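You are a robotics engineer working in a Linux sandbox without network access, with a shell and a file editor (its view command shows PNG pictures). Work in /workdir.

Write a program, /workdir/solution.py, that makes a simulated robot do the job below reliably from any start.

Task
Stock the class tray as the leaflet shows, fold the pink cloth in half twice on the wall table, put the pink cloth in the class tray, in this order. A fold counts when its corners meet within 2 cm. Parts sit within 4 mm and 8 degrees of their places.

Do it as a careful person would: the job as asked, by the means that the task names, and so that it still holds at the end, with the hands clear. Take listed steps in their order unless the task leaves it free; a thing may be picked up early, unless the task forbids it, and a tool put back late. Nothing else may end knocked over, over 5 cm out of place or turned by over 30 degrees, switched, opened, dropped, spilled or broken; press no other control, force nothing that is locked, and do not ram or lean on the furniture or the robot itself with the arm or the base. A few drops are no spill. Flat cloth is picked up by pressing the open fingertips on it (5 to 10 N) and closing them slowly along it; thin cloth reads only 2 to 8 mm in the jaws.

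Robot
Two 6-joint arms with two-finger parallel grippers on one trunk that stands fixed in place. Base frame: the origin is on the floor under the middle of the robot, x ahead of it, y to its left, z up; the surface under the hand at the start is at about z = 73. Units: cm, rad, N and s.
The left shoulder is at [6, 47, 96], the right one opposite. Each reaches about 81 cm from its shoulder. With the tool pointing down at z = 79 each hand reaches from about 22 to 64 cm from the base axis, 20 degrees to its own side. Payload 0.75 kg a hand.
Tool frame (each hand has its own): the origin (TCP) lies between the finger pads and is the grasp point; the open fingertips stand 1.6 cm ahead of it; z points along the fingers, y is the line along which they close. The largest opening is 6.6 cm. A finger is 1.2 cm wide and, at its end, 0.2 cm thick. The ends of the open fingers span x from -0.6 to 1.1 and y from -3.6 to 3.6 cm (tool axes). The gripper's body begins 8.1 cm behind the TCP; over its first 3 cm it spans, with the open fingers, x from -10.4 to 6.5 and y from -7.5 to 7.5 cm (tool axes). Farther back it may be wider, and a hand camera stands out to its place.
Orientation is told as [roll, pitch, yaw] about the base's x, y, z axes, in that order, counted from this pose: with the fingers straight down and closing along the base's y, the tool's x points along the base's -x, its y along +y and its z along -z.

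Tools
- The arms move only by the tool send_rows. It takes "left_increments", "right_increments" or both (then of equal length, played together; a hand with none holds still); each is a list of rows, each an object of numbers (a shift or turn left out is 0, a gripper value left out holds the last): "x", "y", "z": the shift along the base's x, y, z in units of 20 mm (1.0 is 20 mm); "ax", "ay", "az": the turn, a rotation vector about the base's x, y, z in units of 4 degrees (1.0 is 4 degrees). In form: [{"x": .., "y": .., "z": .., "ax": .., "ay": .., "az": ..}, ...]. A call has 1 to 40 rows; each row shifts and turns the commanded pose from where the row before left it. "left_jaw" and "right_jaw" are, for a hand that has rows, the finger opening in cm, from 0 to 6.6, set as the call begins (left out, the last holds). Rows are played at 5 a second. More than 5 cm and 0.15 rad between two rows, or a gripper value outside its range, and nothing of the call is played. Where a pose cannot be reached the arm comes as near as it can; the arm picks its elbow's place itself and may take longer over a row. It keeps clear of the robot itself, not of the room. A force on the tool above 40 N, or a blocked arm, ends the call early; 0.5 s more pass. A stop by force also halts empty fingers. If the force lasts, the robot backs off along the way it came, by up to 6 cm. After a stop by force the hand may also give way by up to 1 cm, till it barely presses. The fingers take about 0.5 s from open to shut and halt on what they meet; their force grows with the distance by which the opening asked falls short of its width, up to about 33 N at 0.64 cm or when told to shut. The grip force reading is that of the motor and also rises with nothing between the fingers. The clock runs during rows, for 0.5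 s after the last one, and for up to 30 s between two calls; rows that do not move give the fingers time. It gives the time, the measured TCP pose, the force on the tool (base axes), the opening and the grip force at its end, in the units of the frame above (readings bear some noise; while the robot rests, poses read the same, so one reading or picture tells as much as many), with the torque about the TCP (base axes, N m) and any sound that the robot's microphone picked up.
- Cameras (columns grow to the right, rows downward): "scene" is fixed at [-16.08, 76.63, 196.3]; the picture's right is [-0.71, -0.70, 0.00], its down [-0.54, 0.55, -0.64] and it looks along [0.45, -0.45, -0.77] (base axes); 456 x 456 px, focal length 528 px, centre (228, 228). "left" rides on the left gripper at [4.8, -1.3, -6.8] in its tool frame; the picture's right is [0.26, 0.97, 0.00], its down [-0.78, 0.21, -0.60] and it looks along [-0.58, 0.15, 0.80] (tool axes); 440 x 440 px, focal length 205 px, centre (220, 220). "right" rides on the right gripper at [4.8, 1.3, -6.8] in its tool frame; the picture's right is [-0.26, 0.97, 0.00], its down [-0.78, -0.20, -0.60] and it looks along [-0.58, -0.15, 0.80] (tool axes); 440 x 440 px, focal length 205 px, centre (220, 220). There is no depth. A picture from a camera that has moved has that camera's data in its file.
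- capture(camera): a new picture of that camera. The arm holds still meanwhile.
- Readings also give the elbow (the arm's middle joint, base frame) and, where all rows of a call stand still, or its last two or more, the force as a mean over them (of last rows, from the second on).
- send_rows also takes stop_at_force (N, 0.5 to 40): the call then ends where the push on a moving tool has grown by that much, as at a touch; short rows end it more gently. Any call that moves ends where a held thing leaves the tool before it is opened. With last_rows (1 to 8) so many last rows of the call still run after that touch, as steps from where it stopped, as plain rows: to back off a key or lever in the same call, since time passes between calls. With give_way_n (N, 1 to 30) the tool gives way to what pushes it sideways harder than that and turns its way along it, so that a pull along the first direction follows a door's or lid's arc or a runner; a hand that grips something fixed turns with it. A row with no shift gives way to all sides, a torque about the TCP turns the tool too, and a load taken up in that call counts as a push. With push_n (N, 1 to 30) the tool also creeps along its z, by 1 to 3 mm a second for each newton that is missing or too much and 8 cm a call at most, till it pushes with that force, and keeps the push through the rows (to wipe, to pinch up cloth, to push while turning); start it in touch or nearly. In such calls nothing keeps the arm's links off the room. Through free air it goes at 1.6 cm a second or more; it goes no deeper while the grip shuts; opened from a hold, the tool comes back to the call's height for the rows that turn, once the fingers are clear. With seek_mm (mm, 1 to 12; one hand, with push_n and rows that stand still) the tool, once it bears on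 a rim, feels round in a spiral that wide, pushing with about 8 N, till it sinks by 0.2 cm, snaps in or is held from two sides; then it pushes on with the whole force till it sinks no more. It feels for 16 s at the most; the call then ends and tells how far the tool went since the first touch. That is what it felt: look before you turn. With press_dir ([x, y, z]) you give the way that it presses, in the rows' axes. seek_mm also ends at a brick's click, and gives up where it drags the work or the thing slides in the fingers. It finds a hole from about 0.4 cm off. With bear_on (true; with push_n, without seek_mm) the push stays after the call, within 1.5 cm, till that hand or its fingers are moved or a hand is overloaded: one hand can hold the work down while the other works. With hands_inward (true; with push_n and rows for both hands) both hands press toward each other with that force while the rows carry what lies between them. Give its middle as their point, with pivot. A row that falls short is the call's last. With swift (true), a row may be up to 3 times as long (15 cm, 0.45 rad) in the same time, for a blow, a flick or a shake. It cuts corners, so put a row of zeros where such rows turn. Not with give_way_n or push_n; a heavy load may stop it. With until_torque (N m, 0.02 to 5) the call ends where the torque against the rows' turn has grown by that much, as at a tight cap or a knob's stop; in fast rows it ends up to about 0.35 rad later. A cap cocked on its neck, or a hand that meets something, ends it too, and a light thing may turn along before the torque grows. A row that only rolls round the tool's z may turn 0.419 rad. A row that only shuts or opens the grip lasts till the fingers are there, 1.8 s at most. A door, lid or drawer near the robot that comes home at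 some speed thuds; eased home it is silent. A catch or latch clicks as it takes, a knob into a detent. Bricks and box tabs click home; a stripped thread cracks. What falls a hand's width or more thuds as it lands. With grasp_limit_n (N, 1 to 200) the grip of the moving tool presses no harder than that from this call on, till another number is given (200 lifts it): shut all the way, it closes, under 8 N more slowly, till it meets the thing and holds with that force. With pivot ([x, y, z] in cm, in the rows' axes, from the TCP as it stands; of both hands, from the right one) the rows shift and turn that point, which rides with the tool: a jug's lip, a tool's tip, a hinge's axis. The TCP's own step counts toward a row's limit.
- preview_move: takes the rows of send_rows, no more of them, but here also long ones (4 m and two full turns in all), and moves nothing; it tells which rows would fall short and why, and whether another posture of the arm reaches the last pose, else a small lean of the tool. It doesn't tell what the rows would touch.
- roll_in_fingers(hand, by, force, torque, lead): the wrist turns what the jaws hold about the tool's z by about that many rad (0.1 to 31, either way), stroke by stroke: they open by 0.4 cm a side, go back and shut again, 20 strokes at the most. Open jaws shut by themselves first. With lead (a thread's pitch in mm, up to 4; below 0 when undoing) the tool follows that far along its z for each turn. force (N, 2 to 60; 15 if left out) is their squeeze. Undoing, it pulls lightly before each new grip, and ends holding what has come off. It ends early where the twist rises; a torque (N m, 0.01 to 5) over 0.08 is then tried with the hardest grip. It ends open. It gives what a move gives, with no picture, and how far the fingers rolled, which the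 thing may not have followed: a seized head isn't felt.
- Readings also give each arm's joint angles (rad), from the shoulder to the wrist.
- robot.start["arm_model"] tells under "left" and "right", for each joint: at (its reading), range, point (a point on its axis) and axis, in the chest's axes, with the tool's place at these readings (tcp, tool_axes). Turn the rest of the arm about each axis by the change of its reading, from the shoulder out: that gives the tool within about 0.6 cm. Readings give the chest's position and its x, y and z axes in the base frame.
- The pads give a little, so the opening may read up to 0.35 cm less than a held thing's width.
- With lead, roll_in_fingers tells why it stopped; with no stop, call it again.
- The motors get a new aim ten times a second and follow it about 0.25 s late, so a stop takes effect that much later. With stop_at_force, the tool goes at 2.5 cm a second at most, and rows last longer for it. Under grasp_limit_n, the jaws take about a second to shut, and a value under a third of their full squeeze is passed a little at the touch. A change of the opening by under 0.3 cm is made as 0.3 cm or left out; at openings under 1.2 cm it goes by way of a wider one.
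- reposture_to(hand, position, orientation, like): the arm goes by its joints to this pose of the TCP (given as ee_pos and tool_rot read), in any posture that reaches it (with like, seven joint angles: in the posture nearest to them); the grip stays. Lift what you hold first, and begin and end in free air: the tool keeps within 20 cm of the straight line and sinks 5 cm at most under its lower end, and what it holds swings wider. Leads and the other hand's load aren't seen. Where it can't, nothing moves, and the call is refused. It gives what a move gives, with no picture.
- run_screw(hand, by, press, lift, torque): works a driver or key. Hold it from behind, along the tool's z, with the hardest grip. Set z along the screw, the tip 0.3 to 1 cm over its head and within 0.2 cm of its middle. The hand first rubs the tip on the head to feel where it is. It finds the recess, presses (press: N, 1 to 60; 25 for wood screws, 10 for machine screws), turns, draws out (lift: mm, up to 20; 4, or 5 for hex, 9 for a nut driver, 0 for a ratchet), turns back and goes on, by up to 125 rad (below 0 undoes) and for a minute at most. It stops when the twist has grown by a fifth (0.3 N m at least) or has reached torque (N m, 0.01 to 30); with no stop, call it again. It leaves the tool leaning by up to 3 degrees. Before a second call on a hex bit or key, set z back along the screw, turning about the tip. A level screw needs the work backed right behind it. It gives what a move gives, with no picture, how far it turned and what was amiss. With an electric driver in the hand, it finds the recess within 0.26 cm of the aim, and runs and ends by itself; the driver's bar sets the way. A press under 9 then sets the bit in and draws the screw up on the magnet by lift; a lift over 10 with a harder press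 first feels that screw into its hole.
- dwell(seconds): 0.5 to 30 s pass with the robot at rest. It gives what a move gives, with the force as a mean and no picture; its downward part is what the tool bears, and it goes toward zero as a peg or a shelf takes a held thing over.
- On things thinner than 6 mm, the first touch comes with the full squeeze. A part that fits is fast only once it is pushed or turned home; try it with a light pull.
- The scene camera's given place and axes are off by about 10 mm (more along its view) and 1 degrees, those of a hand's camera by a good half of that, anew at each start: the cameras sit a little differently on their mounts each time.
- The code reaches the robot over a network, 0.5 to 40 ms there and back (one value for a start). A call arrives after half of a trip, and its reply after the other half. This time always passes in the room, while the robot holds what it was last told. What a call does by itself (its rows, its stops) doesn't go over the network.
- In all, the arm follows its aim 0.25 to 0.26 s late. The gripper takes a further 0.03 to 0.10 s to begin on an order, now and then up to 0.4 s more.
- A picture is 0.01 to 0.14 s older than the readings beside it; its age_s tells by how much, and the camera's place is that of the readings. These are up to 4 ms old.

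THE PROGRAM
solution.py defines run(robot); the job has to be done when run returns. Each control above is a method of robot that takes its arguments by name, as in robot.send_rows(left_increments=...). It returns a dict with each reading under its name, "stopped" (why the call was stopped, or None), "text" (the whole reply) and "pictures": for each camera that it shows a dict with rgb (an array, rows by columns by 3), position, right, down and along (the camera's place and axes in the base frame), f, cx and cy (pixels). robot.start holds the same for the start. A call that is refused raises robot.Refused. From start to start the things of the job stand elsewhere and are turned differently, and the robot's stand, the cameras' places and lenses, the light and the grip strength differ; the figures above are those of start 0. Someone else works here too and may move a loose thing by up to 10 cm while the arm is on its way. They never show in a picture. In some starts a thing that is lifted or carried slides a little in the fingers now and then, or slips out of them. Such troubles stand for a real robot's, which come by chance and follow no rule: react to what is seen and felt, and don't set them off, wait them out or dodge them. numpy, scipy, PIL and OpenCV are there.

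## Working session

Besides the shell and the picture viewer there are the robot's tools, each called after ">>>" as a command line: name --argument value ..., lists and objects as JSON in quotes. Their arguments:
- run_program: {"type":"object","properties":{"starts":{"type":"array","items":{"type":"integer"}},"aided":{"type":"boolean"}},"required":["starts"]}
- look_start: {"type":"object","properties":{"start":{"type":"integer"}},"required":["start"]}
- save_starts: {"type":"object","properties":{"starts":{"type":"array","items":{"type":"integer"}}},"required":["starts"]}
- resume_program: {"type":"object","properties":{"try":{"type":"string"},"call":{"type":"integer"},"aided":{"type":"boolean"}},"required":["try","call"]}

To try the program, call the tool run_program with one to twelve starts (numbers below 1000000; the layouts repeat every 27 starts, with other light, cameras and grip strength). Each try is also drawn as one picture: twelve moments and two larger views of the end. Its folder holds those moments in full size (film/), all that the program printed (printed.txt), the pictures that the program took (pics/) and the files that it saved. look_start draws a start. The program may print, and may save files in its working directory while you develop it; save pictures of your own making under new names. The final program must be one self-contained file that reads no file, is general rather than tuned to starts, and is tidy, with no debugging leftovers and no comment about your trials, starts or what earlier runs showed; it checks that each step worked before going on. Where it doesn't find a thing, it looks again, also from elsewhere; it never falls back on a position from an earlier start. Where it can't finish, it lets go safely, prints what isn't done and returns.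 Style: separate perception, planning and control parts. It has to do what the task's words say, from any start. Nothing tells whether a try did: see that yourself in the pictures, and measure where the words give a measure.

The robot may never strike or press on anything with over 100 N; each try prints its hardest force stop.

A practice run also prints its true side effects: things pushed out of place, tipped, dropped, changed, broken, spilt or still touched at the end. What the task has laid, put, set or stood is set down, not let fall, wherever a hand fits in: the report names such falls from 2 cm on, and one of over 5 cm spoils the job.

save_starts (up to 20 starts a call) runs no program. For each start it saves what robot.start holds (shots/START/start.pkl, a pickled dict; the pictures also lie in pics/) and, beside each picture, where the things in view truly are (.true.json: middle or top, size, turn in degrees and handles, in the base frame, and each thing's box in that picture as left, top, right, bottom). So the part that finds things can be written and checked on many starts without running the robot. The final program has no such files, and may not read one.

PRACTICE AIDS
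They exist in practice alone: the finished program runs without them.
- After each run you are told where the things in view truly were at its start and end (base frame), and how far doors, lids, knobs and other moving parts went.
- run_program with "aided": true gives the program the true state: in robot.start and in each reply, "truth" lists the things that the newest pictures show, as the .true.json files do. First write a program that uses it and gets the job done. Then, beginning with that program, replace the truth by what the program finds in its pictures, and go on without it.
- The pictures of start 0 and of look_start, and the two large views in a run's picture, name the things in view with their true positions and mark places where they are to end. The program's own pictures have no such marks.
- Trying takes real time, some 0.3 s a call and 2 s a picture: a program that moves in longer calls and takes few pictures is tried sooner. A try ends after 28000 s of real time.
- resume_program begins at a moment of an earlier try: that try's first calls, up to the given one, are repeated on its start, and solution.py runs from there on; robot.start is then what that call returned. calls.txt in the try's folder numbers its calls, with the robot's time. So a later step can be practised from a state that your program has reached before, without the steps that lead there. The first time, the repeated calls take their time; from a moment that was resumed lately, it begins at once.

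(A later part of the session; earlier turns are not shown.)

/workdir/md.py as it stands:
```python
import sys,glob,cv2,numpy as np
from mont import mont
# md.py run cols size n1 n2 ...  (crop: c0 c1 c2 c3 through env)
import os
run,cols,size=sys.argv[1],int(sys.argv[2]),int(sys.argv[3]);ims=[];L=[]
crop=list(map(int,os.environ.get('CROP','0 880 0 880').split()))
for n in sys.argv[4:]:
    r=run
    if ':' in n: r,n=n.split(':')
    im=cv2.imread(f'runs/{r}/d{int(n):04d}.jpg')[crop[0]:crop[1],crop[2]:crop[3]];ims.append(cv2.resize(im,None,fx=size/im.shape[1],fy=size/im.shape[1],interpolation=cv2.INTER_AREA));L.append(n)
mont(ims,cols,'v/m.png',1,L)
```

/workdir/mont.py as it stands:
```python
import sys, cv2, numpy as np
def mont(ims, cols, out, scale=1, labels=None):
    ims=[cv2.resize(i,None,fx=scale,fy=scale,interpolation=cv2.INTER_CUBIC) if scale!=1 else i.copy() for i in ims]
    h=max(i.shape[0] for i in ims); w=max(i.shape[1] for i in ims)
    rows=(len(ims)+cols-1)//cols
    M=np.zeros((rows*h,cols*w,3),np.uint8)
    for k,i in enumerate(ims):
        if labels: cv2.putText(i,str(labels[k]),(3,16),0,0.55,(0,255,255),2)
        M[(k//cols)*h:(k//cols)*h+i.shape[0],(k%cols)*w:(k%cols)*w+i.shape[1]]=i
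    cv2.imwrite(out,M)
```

```bash
cd /workdir && cat > t52.py <<'EOF'
import sys,glob,re,numpy as np
np.set_printoptions(precision=1,suppress=True,linewidth=190,sign=' ',floatmode='fixed')
def C(l): return np.array([list(map(float,x.split()[-3:] if i<3 else x.split()[:3])) for i,x in enumerate(l.split('|'))])
TP=lambda l:np.array(l.split('tip')[1].split(']')[0].strip(' []').split(),float)
R=[]
for f in sorted(sum([glob.glob(f'runs/{r}_start*/out.txt') for r in sys.argv[1:]],[])):
    no=int(f.split('start')[1].split('/')[0]);L=open(f).read().split('\n');g=lambda k:[l for l in L if re.match(r'P \d+ '+k,l) and '|' in l]
    if not g('done'): continue
    s,c,d=C(g('shut')[0]),C(g('closed')[0]),C(g('done')[0]);ts,tc=TP(g('shut')[0]),TP(g('closed')[0])
    A=lambda a:a[[0,3],:2].mean(0);H=lambda a:a[[1,2],:2].mean(0)
    row=[np.array([33-(A(s)-ts[:2])[0]]),np.linalg.norm(s[[1,2]]-ts,axis=1),np.linalg.norm(c[[1,2]]-tc,axis=1),A(c)-tc[:2],H(d)-tc[:2],A(d)-A(c),H(d)-A(d),d[[1,2],2]]
    print(f[5:8],no,*sum(zip(['flap','len','len2','A-tip','H-tip','dA','H-A','z'],row),()));R.append(np.concatenate(row))
R=np.array(R);np.set_printoptions(precision=2);print(R.mean(0));print(R.std(0))
EOF
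python t52.py 078 083
```

```text
078 277 flap [ 2.2] len [ 3.9  3.5] len2 [ 3.8  3.5] A-tip [ 1.7  3.7] H-tip [ 1.7  4.2] dA [ 0.0  0.2] H-A [ 0.0  0.3] z [-0.0  0.2]
078 280 flap [ 2.6] len [ 4.0  3.5] len2 [ 3.8  4.0] A-tip [ 3.2  2.4] H-tip [ 4.1  2.9] dA [ 0.2 -0.2] H-A [ 0.7  0.7] z [-0.0  0.3]
078 283 flap [ 2.4] len [ 4.1  1.4] len2 [ 4.7  2.2] A-tip [ 3.1  3.3] H-tip [ 3.0  5.5] dA [ 0.1  1.5] H-A [-0.2  0.7] z [-0.0  1.6]
078 286 flap [ 2.2] len [ 4.2  2.5] len2 [ 4.2  2.6] A-tip [ 2.2  4.0] H-tip [ 2.2  4.5] dA [ 0.2  0.4] H-A [-0.2  0.1] z [ 0.1  0.9]
078 290 flap [ 1.7] len [ 3.4  2.9] len2 [ 3.1  2.9] A-tip [ 2.8  2.8] H-tip [ 2.6  2.8] dA [ 0.0 -0.1] H-A [-0.2  0.1] z [ 0.1  0.3]
078 291 flap [ 2.7] len [ 4.4  4.2] len2 [ 3.9  3.9] A-tip [ 1.4  4.1] H-tip [ 1.9  4.7] dA [-0.1  0.5] H-A [ 0.7  0.1] z [ 0.8  0.8]
078 293 flap [ 2.5] len [ 4.3  3.8] len2 [ 3.8  3.7] A-tip [ 2.1  3.7] H-tip [ 2.9  3.6] dA [ 0.6 -0.6] H-A [ 0.2  0.4] z [-0.0  0.4]
078 295 flap [ 2.0] len [ 3.8  2.8] len2 [ 3.9  3.4] A-tip [ 3.1  3.0] H-tip [ 3.9  3.2] dA [ 0.1 -0.1] H-A [ 0.8  0.3] z [-0.0  0.3]
078 304 flap [ 1.9] len [ 3.7  3.3] len2 [ 3.9  3.8] A-tip [ 1.7  3.8] H-tip [ 2.1  4.2] dA [ 0.2  0.1] H-A [ 0.1  0.3] z [-0.0  0.5]
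078 306 flap [ 2.1] len [ 4.1  3.9] len2 [ 4.5  4.7] A-tip [ 2.5  4.3] H-tip [ 3.4  4.4] dA [ 0.1  0.1] H-A [ 0.9  0.1] z [ 0.1  0.5]
083 326 flap [ 3.6] len [ 4.3  3.7] len2 [ 3.9  3.6] A-tip [ 3.8  1.6] H-tip [ 4.4  1.3] dA [ 0.0  0.0] H-A [ 0.7 -0.3] z [ 0.1  0.2]
083 329 flap [ 1.8] len [ 3.6  3.0] len2 [ 3.2  3.0] A-tip [ 2.9  2.8] H-tip [ 2.2  3.0] dA [ 0.0  0.0] H-A [-0.7  0.2] z [ 0.2  0.3]
083 331 flap [ 2.0] len [ 3.9  3.6] len2 [ 4.0  4.0] A-tip [ 1.9  3.7] H-tip [ 2.1  4.5] dA [-0.3  0.5] H-A [ 0.6  0.3] z [ 0.4  0.6]
083 333 flap [ 2.5] len [ 4.1  3.5] len2 [ 4.2  4.0] A-tip [ 3.1  3.7] H-tip [ 3.5  4.0] dA [ 0.1 -0.1] H-A [ 0.3  0.3] z [-0.0  0.3]
083 334 flap [ 2.2] len [ 4.0  1.4] len2 [ 3.8  1.8] A-tip [ 2.9  2.9] H-tip [ 3.6  2.8] dA [-0.1  0.3] H-A [ 0.7 -0.4] z [-0.0  1.1]
083 337 flap [ 1.9] len [ 3.5  1.3] len2 [ 3.3  1.5] A-tip [ 3.5  3.0] H-tip [ 2.8  3.1] dA [ 0.1 -0.1] H-A [-0.8  0.2] z [ 0.5  1.2]
083 340 flap [ 1.7] len [ 3.6  3.4] len2 [ 3.6  3.3] A-tip [ 1.9  4.6] H-tip [ 1.0  4.0] dA [ 0.0  0.0] H-A [-0.9 -0.6] z [ 0.2  0.3]
083 343 flap [ 2.2] len [ 3.7  3.1] len2 [ 3.0  2.8] A-tip [ 2.8  2.7] H-tip [ 2.1  2.8] dA [ 0.1 -0.1] H-A [-0.8  0.2] z [ 0.1  0.3]
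083 345 flap [ 2.8] len [ 4.3  3.8] len2 [ 3.9  3.6] A-tip [ 2.3  3.6] H-tip [ 1.9  3.7] dA [ 0.2 -0.3] H-A [-0.6  0.4] z [-0.0  0.6]
083 347 flap [ 1.8] len [ 3.0  1.2] len2 [ 2.8  1.2] A-tip [ 2.7  3.9] H-tip [ 2.0  2.6] dA [-0.1  0.1] H-A [-0.6 -1.4] z [ 1.7  1.1]
083 349 flap [ 2.0] len [ 3.6  1.6] len2 [ 3.6  1.2] A-tip [ 3.5  2.6] H-tip [ 2.1  1.8] dA [ 0.2 -0.3] H-A [-1.6 -0.6] z [-0.0  2.5]
[ 2.22  3.87  2.92  3.75  3.08  2.62  3.34  2.64  3.50  0.08  0.09 -0.05  0.06  0.20  0.68]
[ 0.45  0.34  0.95  0.47  0.97  0.66  0.70  0.87  0.98  0.17  0.40  0.69  0.48  0.39  0.56]
```

```bash
cd /workdir && L=""; for s in 326 329 331 333 334 337 340 343 345; do n=$(grep -E "^P [0-9]+ closed" runs/083_start$s/out.txt | awk '{print $2}'); L="$L 083_start$s:$n"; done; python md.py x 3 440 $L
```

```text
(no output)
```

View /workdir/v/m.png

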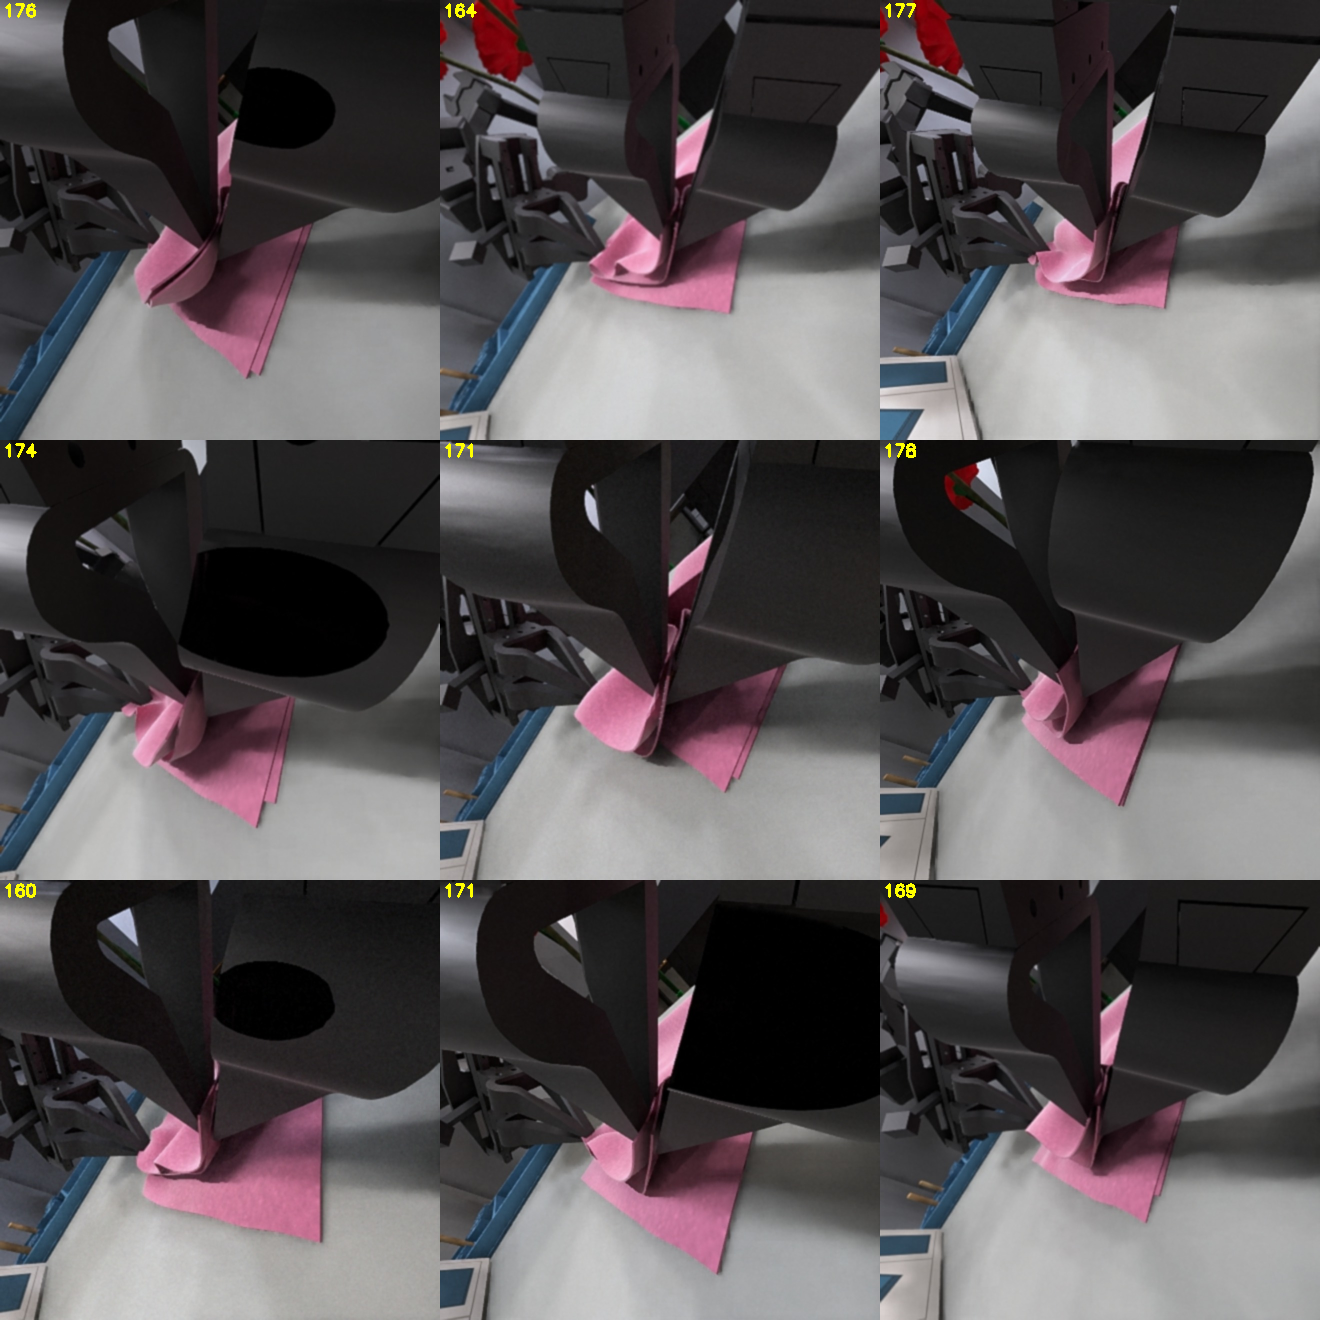

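```bash
cd /workdir && cat > t53.py <<'EOF'
import sys,glob,re,numpy as np
np.set_printoptions(precision=1,suppress=True,linewidth=190,sign=' ',floatmode='fixed')
def C(l): return np.array([list(map(float,x.split()[-3:] if i<3 else x.split()[:3])) for i,x in enumerate(l.split('|'))])
TP=lambda l:np.array(l.split('tip')[1].split(']')[0].strip(' []').split(),float)
R=[]
for f in sorted(sum([glob.glob(f'runs/{r}_start*/out.txt') for r in sys.argv[1:]],[])):
    no=int(f.split('start')[1].split('/')[0]);L=open(f).read().split('\n');g=lambda k:[l for l in L if re.match(r'P \d+ '+k,l) and '|' in l]
    if not g('done'): continue
    s,c,d=C(g('shut')[0]),C(g('closed')[0]),C(g('done')[0]);ts,tc=TP(g('shut')[0]),TP(g('closed')[0])
    k=[l for l in L if re.match(r' +\d+ corner',l)][0];e=np.array(k.split('[')[1].split(']')[0].split(),float);T=C(k)
    fr=[l for l in L if re.match(r' +\d+ free end',l)][0];e2=np.array(fr.split('[')[1].split(']')[0].split(),float).reshape(3,2);yaw=np.degrees(np.arctan2(*(e2[0]-e2[1])[::-1]))-90
    off=0.5*(f[5:8]=='078')
    row=[s[1]-ts,c[1]-c[0]-[off,0,0],d[1]-c[1],e[:2]-T[0,:2],e[2:],np.array([yaw]),(d[1]-d[0])[:2]-[off,0]]
    R.append((row[-1][0],f[5:8],no,row))
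for _,a,no,row in sorted(R,key=lambda r:r[0]): print(a,no,*sum(zip(['shut H1-tip','closed H1-A0','flop','seen-A0','miss','yaw','H1-A0'],row),()))
EOF
python t53.py 078 083
```

```text
078 286 shut H1-tip [-1.4  3.0  2.5] closed H1-A0 [-2.5  0.0  3.2] flop [ 1.3  1.3 -3.1] seen-A0 [ 0.1 -0.6] miss [ 0.4  0.0] yaw [-1.6] H1-A0 [-1.5  0.8]
083 340 shut H1-tip [-1.4  2.6  2.1] closed H1-A0 [-2.9 -1.9  3.3] flop [ 1.4  1.2 -3.1] seen-A0 [ 0.3 -0.5] miss [ 0.9  0.9] yaw [ nan] H1-A0 [-1.5 -0.7]
083 345 shut H1-tip [-2.2  2.9  2.3] closed H1-A0 [-2.5 -0.1  3.0] flop [ 1.3  0.8 -3.0] seen-A0 [ 0.5 -0.9] miss [ 0.1 -0.1] yaw [-7.3] H1-A0 [-1.5  1.1]
078 277 shut H1-tip [-1.7  2.7  2.2] closed H1-A0 [-3.0 -0.4  3.1] flop [ 1.7  1.4 -3.1] seen-A0 [ 0.3 -0.5] miss [ 0.2  0.1] yaw [-1.6] H1-A0 [-1.3  0.8]
078 304 shut H1-tip [-1.6  2.5  2.1] closed H1-A0 [-2.2 -0.3  3.0] flop [ 1.3  1.1 -3.0] seen-A0 [ 0.3 -0.7] miss [ 0.2  0.0] yaw [-1.3] H1-A0 [-1.1  0.7]
083 347 shut H1-tip [-1.6  2.1  1.4] closed H1-A0 [-2.1 -1.6  2.9] flop [ 0.9  1.0 -1.2] seen-A0 [-0.2 -0.3] miss [ 0.3  0.5] yaw [-2.1] H1-A0 [-1.1 -0.8]
083 343 shut H1-tip [-2.0  2.3  2.0] closed H1-A0 [-2.4 -0.5  2.8] flop [ 1.5  0.9 -2.8] seen-A0 [ 0.2  0.2] miss [ 0.3  0.1] yaw [-4.0] H1-A0 [-1.0  0.4]
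083 349 shut H1-tip [-1.8  2.1  2.3] closed H1-A0 [-2.0 -0.3  3.2] flop [ 1.4  0.5 -3.2] seen-A0 [-0.6 -0.8] miss [-0.1 -1.1] yaw [-4.8] H1-A0 [-1.0  0.8]
078 290 shut H1-tip [-1.4  2.1  2.3] closed H1-A0 [-3.0 -0.5  3.8] flop [ 2.2  0.8 -3.7] seen-A0 [-0.4  0.7] miss [ 0.3  0.2] yaw [ 0.5] H1-A0 [-0.8  0.4]
078 291 shut H1-tip [-2.3  2.9  2.3] closed H1-A0 [-2.0 -0.7  2.9] flop [ 1.0  1.4 -2.1] seen-A0 [ 0.6 -0.8] miss [ 0.2  0.3] yaw [-1.4] H1-A0 [-0.8  0.2]
078 293 shut H1-tip [-2.2  2.7  2.5] closed H1-A0 [-1.9 -0.6  3.1] flop [ 1.6  0.9 -3.1] seen-A0 [ 0.3 -0.1] miss [ 0.5  0.4] yaw [-2.0] H1-A0 [-0.8  0.8]
083 329 shut H1-tip [-1.7  2.1  2.4] closed H1-A0 [-2.2 -0.6  3.1] flop [ 1.4  0.8 -2.9] seen-A0 [-0.2  0.0] miss [ 0.1  0.0] yaw [ 1.2] H1-A0 [-0.8  0.2]
083 337 shut H1-tip [-1.6  2.5  1.8] closed H1-A0 [-2.5 -0.6  3.0] flop [ 1.8  1.2 -2.6] seen-A0 [-0.1 -0.4] miss [ 0.4 -0.1] yaw [-6.9] H1-A0 [-0.8  0.7]
078 283 shut H1-tip [-2.4  2.7  2.1] closed H1-A0 [-1.0 -0.1  2.5] flop [ 0.6  2.4 -2.5] seen-A0 [ nan  nan] miss [ nan  nan] yaw [-2.1] H1-A0 [-0.5  0.8]
083 331 shut H1-tip [-1.6  2.7  2.4] closed H1-A0 [-2.1 -0.3  3.3] flop [ 1.3  1.5 -2.9] seen-A0 [ 0.4 -0.4] miss [-0.0  0.4] yaw [-2.0] H1-A0 [-0.5  0.7]
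078 280 shut H1-tip [-2.3  2.4  2.2] closed H1-A0 [-2.0  0.1  3.2] flop [ 1.9  0.9 -3.3] seen-A0 [-0.2 -0.1] miss [ 0.5 -0.1] yaw [-9.5] H1-A0 [-0.3  1.2]
083 333 shut H1-tip [-2.2  2.5  2.3] closed H1-A0 [-1.8 -0.2  3.3] flop [ 1.7  1.1 -3.3] seen-A0 [-0.3 -0.4] miss [ 0.2  0.2] yaw [-3.1] H1-A0 [-0.2  1.0]
078 295 shut H1-tip [-1.9  2.1  2.5] closed H1-A0 [-1.5 -0.3  2.9] flop [ 1.5  1.0 -2.9] seen-A0 [-0.5 -0.2] miss [ 0.3  0.0] yaw [-3.3] H1-A0 [-0.1  0.8]
078 306 shut H1-tip [-1.9  2.7  2.4] closed H1-A0 [-1.4 -0.4  3.0] flop [ 1.4  0.9 -2.9] seen-A0 [-0.4 -0.9] miss [ 0.2  0.3] yaw [ 0.0] H1-A0 [-0.1  0.4]
083 334 shut H1-tip [-1.6  2.5  2.6] closed H1-A0 [-2.0  0.2  3.2] flop [ 2.3  0.8 -3.2] seen-A0 [-0.1  0.2] miss [ 0.6 -0.3] yaw [ nan] H1-A0 [ 0.4  0.6]
083 326 shut H1-tip [-3.8  1.4  1.4] closed H1-A0 [-0.9 -0.5  3.4] flop [ 1.6  0.5 -3.3] seen-A0 [-0.5  1.1] miss [ 0.2 -0.1] yaw [-9.2] H1-A0 [ 0.7  0.0]
```

```bash
cd /workdir && cat > t54.py <<'EOF'
import sys,glob,re,numpy as np
np.set_printoptions(precision=1,suppress=True,linewidth=190,sign=' ',floatmode='fixed')
def C(l): return np.array([list(map(float,x.split()[-3:] if i<3 else x.split()[:3])) for i,x in enumerate(l.split('|'))])
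for f in sorted(sum([glob.glob(f'runs/{r}_start*/out.txt') for r in sys.argv[1:]],[])):
    no=int(f.split('start')[1].split('/')[0]);L=open(f).read().split('DONE fold')
    if len(L)<2: continue
    p=C([l for l in L[0].split('\n') if 'packet [' in l][-1]);L=L[1].split('\n')
    HA=lambda a,k=0:a[[1,2],k].mean()-a[[0,3],k].mean()
    o=[f[5:8],no,'%.1f'%HA(p)]
    for l in L:
        m=re.match(r'P \d+ (under|spine|stow)',l)
        if m and '|' in l:
            a=C(l)
            if m[1]=='stow': o+=['stow %.1f/%.1f'%(-HA(a,2),HA(a,1))]
            else: o+=[m[1],'%.1f'%HA(a),'(A %.1f)'%a[[0,3],0].mean()]+([l.split('tip')[0].split()[-1]] if m[1]=='spine' else [])
        if l.startswith('stowed') and '|' in l: o+=['end %.1f'%HA(C(l),1)]
    print(*o)
EOF
python t54.py 078 083
```

```text
078 277 0.0 under -0.0 (A 16.1) spine -0.2 (A 16.4) 0.27 stow -0.0/-0.6 stow 0.1/-0.2 end -0.1
078 280 0.7 under 0.9 (A 17.6) spine 1.0 (A 18.1) 0.43 stow 0.1/-0.6 stow 0.2/0.0 end 0.0
078 283 -0.2 under -0.2 (A 15.7) spine -0.2 (A 17.4) 0.18 stow -0.5/-1.2 stow 0.1/0.4 end 0.4
078 286 -0.2 under -0.2 (A 16.0) spine -0.3 (A 16.2) 0.23 stow -0.2/-0.7 stow 0.1/-0.4 end -0.3
078 290 -0.2 under -0.2 (A 17.0) spine -0.2 (A 17.2) 0.26 stow -0.6/-0.7 stow 0.0/-0.9 end -0.9
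078 291 0.7 under 0.8 (A 14.2) spine 0.9 (A 14.4) 0.23 stow 2.1/-0.6 stow 0.1/2.0 end 2.1
078 293 0.2 under 0.3 (A 16.3) spine 0.1 (A 17.6) 0.40 stow -0.0/-1.4 stow 0.2/-0.4 end -0.4
078 295 0.8 under 0.8 (A 17.6) spine 0.9 (A 18.2) 0.15 stow 1.4/-2.1 stow -0.2/0.8 end 0.8
078 304 0.2 under 0.2 (A 15.9) spine 0.0 (A 16.1) 0.34 stow -0.1/-0.8 stow 0.2/-0.4 end -0.3
078 306 0.8 under 0.9 (A 17.1) spine 0.6 (A 17.4) 0.42 stow 0.2/-0.3 stow 0.0/0.2 end 0.2
083 326 0.6 under 0.7 (A 14.8) spine 0.6 (A 16.1) 0.23 stow 0.5/-1.7 stow 0.2/0.0 end 0.1
083 329 -0.7 under -0.7 (A 14.9) spine -0.7 (A 16.2) 0.00 under -0.6 (A 14.6) spine -0.7 (A 15.1) 0.00 under -0.7 (A 13.9) spine -0.7 (A 13.9) 0.00
083 331 0.5 under 0.5 (A 12.9) spine 0.6 (A 14.2) 0.00 under 0.6 (A 11.4) spine 0.7 (A 11.7) 0.33 stow 2.0/-1.6 stow 0.1/1.5 end 1.6
083 333 0.4 under 0.4 (A 13.3) spine 0.4 (A 13.6) 0.25 stow 0.3/-4.2 stow 0.2/-0.1 end -0.0
083 334 0.8 under 0.8 (A 13.7) spine 1.1 (A 13.8) 0.35 stow 2.0/-2.3 stow 0.2/1.7 end 1.8
083 337 -0.8 under -0.8 (A 15.7) spine -0.8 (A 17.7) 0.00 under -0.8 (A 14.6) spine -0.8 (A 14.9) 0.40 stow -0.7/-1.8 stow 0.3/-0.8 end -0.7
083 340 -0.9 under -0.9 (A 12.8) spine -0.9 (A 12.8) 0.24 stow -0.6/-1.0 stow 0.2/-0.9 end -0.9
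083 343 -0.8 under -0.8 (A 15.4) spine -0.7 (A 16.6) 0.00 under -0.7 (A 15.3) spine -0.7 (A 16.8) 0.00 under -0.7 (A 14.0) spine -0.7 (A 14.0) 0.00
083 345 -0.7 under -0.6 (A 13.6) spine -0.6 (A 13.9) 0.38 stow -0.1/-2.9 stow 0.2/-0.5 end -0.5
083 347 -0.6 under -0.6 (A 13.8) spine -0.6 (A 15.1) 0.00 under -0.7 (A 13.8) spine -0.7 (A 14.8) 0.00 under -0.7 (A 12.3) spine -0.7 (A 12.3) 0.00
083 349 -1.6 under -1.6 (A 16.3) spine -1.6 (A 17.6) 0.00 under -1.7 (A 14.8) spine -1.7 (A 14.8) 0.00 under -1.7 (A 14.8) spine -1.7 (A 14.8) 0.00
```

```bash
cd /workdir && L=""; for s in 078_start291 083_start331 083_start334 078_start277 078_start306 083_start333; do n=$(grep -E "^ +[0-9]+ packet" runs/$s/out.txt | head -2 | tail -1| awk '{print $1}'); L="$L $s:$n"; done; CROP="180 780 140 740" python md.py x 3 440 $L; for s in runs/078_start* runs/083_start*; do echo $s $(grep "packet size" $s/out.txt); done | cut -c6-
```

```text
078_start277 packet size [0.65 0.3 ]
078_start280 packet size [0.65 0.38]
078_start283 packet size [0.29 0.14]
078_start286 packet size [0.45 0.23]
078_start290 packet size [0.43 0.06]
078_start291 packet size [-0.27 0.81]
078_start293 packet size [0.57 0.64]
078_start295 packet size [0.68 0.15]
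078_start304 packet size [0.39 0.33]
078_start306 packet size [0.62 0.24]
083_start326 packet size [0.57 0.17]
083_start329 packet size [ 0.52 -0.04]
083_start331 packet size [-0.59 0.27]
083_start333 packet size [0.3 0.4]
083_start334 packet size [1.03 0.37]
083_start337 packet size [0.44 0.49]
083_start340 packet size [0.78 0.42]
083_start343 packet size [0.42 0.2 ]
083_start344
083_start345 packet size [0.52 0.3 ]
083_start347 packet size [-0.74 0.75]
083_start349 packet size [ 0.4 -0.14]
```

View /workdir/v/m.png

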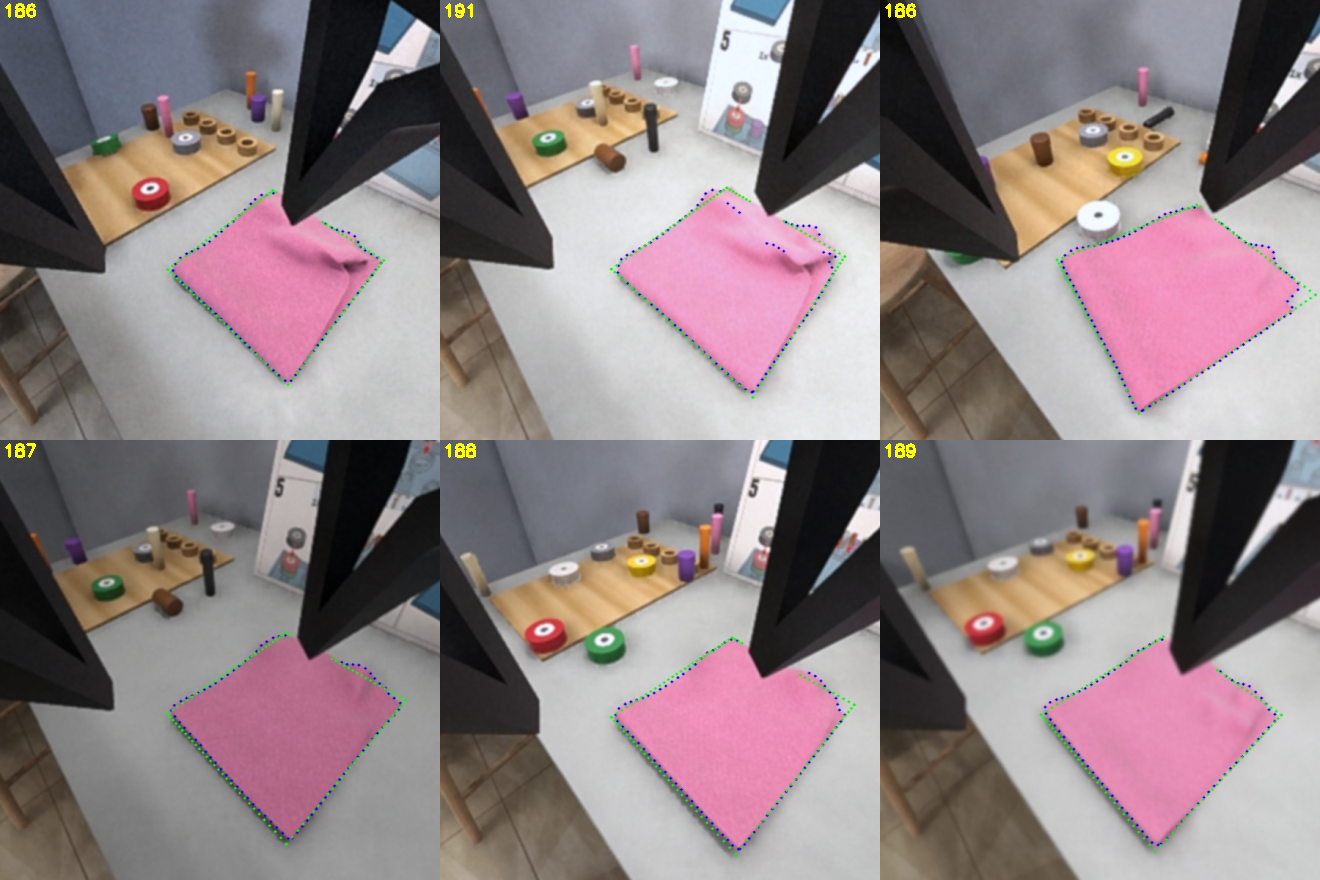

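```bash
cd /workdir && for s in 329 347; do sed -n '/DONE fold/,$p' runs/083_start$s/out.txt | cut -c1-170 | grep -vE "^P|packet \[" | head -14; done; grep -n "STOP" runs/083_start*/out.txt | cut -c1-220
```

```text
DONE fold 178
KEPT 178
  clear 61 -1.32 [ 1.31  1.03  1.26 -1.59  0.72  0.54]
  low -0.13 [ -4.8 -14.4  11. ]
  under [-0.5   0.31  0.07] [-10.9 -15.1  11.7]
TROUBLE scoop
  clear 61 -0.04 [ 1.26  1.06  1.2  -1.58  0.68  0.48]
  low -0.14 [ -7.3 -17.3  12.9]
  under [-0.74  0.52  0.11] [ -9.1 -13.7  10.6]
  LOST AIM right [ -2.13  40.41 -54.97 -11.56  19.7   13.72] [ 1.22  1.19  1.16 -2.29  0.96  1.25]
  LOST AIM right [ -1.97  40.27 -55.23 -10.7   19.01  12.38] [ 1.22  1.19  1.16 -2.3   0.97  1.27]
  LOST AIM right [ -1.75  40.29 -55.76  -9.58  18.36  10.65] [ 1.22  1.19  1.17 -2.32  0.99  1.3 ]
  LOST AIM right [ -1.53  40.31 -56.24  -8.88  17.8    8.76] [ 1.22  1.19  1.18 -2.33  1.    1.33]
  LOST AIM right [ -1.46  40.41 -56.35  -8.37  17.53   8.43] [ 1.22  1.19  1.18 -2.34  1.    1.33]
DONE fold 182
KEPT 182
  clear 61 -1.32 [ 1.29  1.01  1.3  -1.63  0.71  0.58]
  low 0.12 [ -5.9 -17.2  13.7]
  under [-0.52  0.28  0.07] [ -7.  -12.3   8.3]
TROUBLE scoop
  clear 61 -0.04 [ 1.24  1.05  1.22 -1.61  0.67  0.51]
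  low 0.16 [ -4.3 -10.9   7.4]
  under [-0.39  0.21  0.04] [ -8.8 -14.9   8.8]
TROUBLE scoop
STOP 216 stopped in row 9 (right hand): the force on the tool passed its limit at 40 N (the readings are from after the stop); the commanded pose is now the measured one
  clear 61 1.22 [ 1.2   1.09  1.13 -1.57  0.64  0.42]
  low 0.14 [ -5.9 -13.4   9.2]
STOP 228 stopped in row 19 (right hand): the force on the tool passed its limit at 40 N (the readings are from after the stop); the commanded pose is now the measured one
runs/083_start329/out.txt:68:STOP 224 stopped in row 22 (right hand): the force on the tool passed its limit at 40 N (the readings are from after the stop); the commanded pose is now the measured one
runs/083_start343/out.txt:72:STOP 231 stopped in row 20 (right hand): the force on the tool passed its limit at 40 N (the readings are from after the stop); the commanded pose is now the measured one
runs/083_start347/out.txt:60:STOP 216 stopped in row 9 (right hand): the force on the tool passed its limit at 40 N (the readings are from after the stop); the commanded pose is now the measured one
runs/083_start347/out.txt:65:STOP 228 stopped in row 19 (right hand): the force on the tool passed its limit at 40 N (the readings are from after the stop); the commanded pose is now the measured one
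runs/083_start349/out.txt:58:STOP 210 stopped in row 22 (right hand): the force on the tool passed its limit at 40 N (the readings are from after the stop); the commanded pose is now the measured one
runs/083_start349/out.txt:73:STOP 231 stopped in row 20 (right hand): the force on the tool passed its limit at 40 N (the readings are from after the stop); the commanded pose is now the measured one
```

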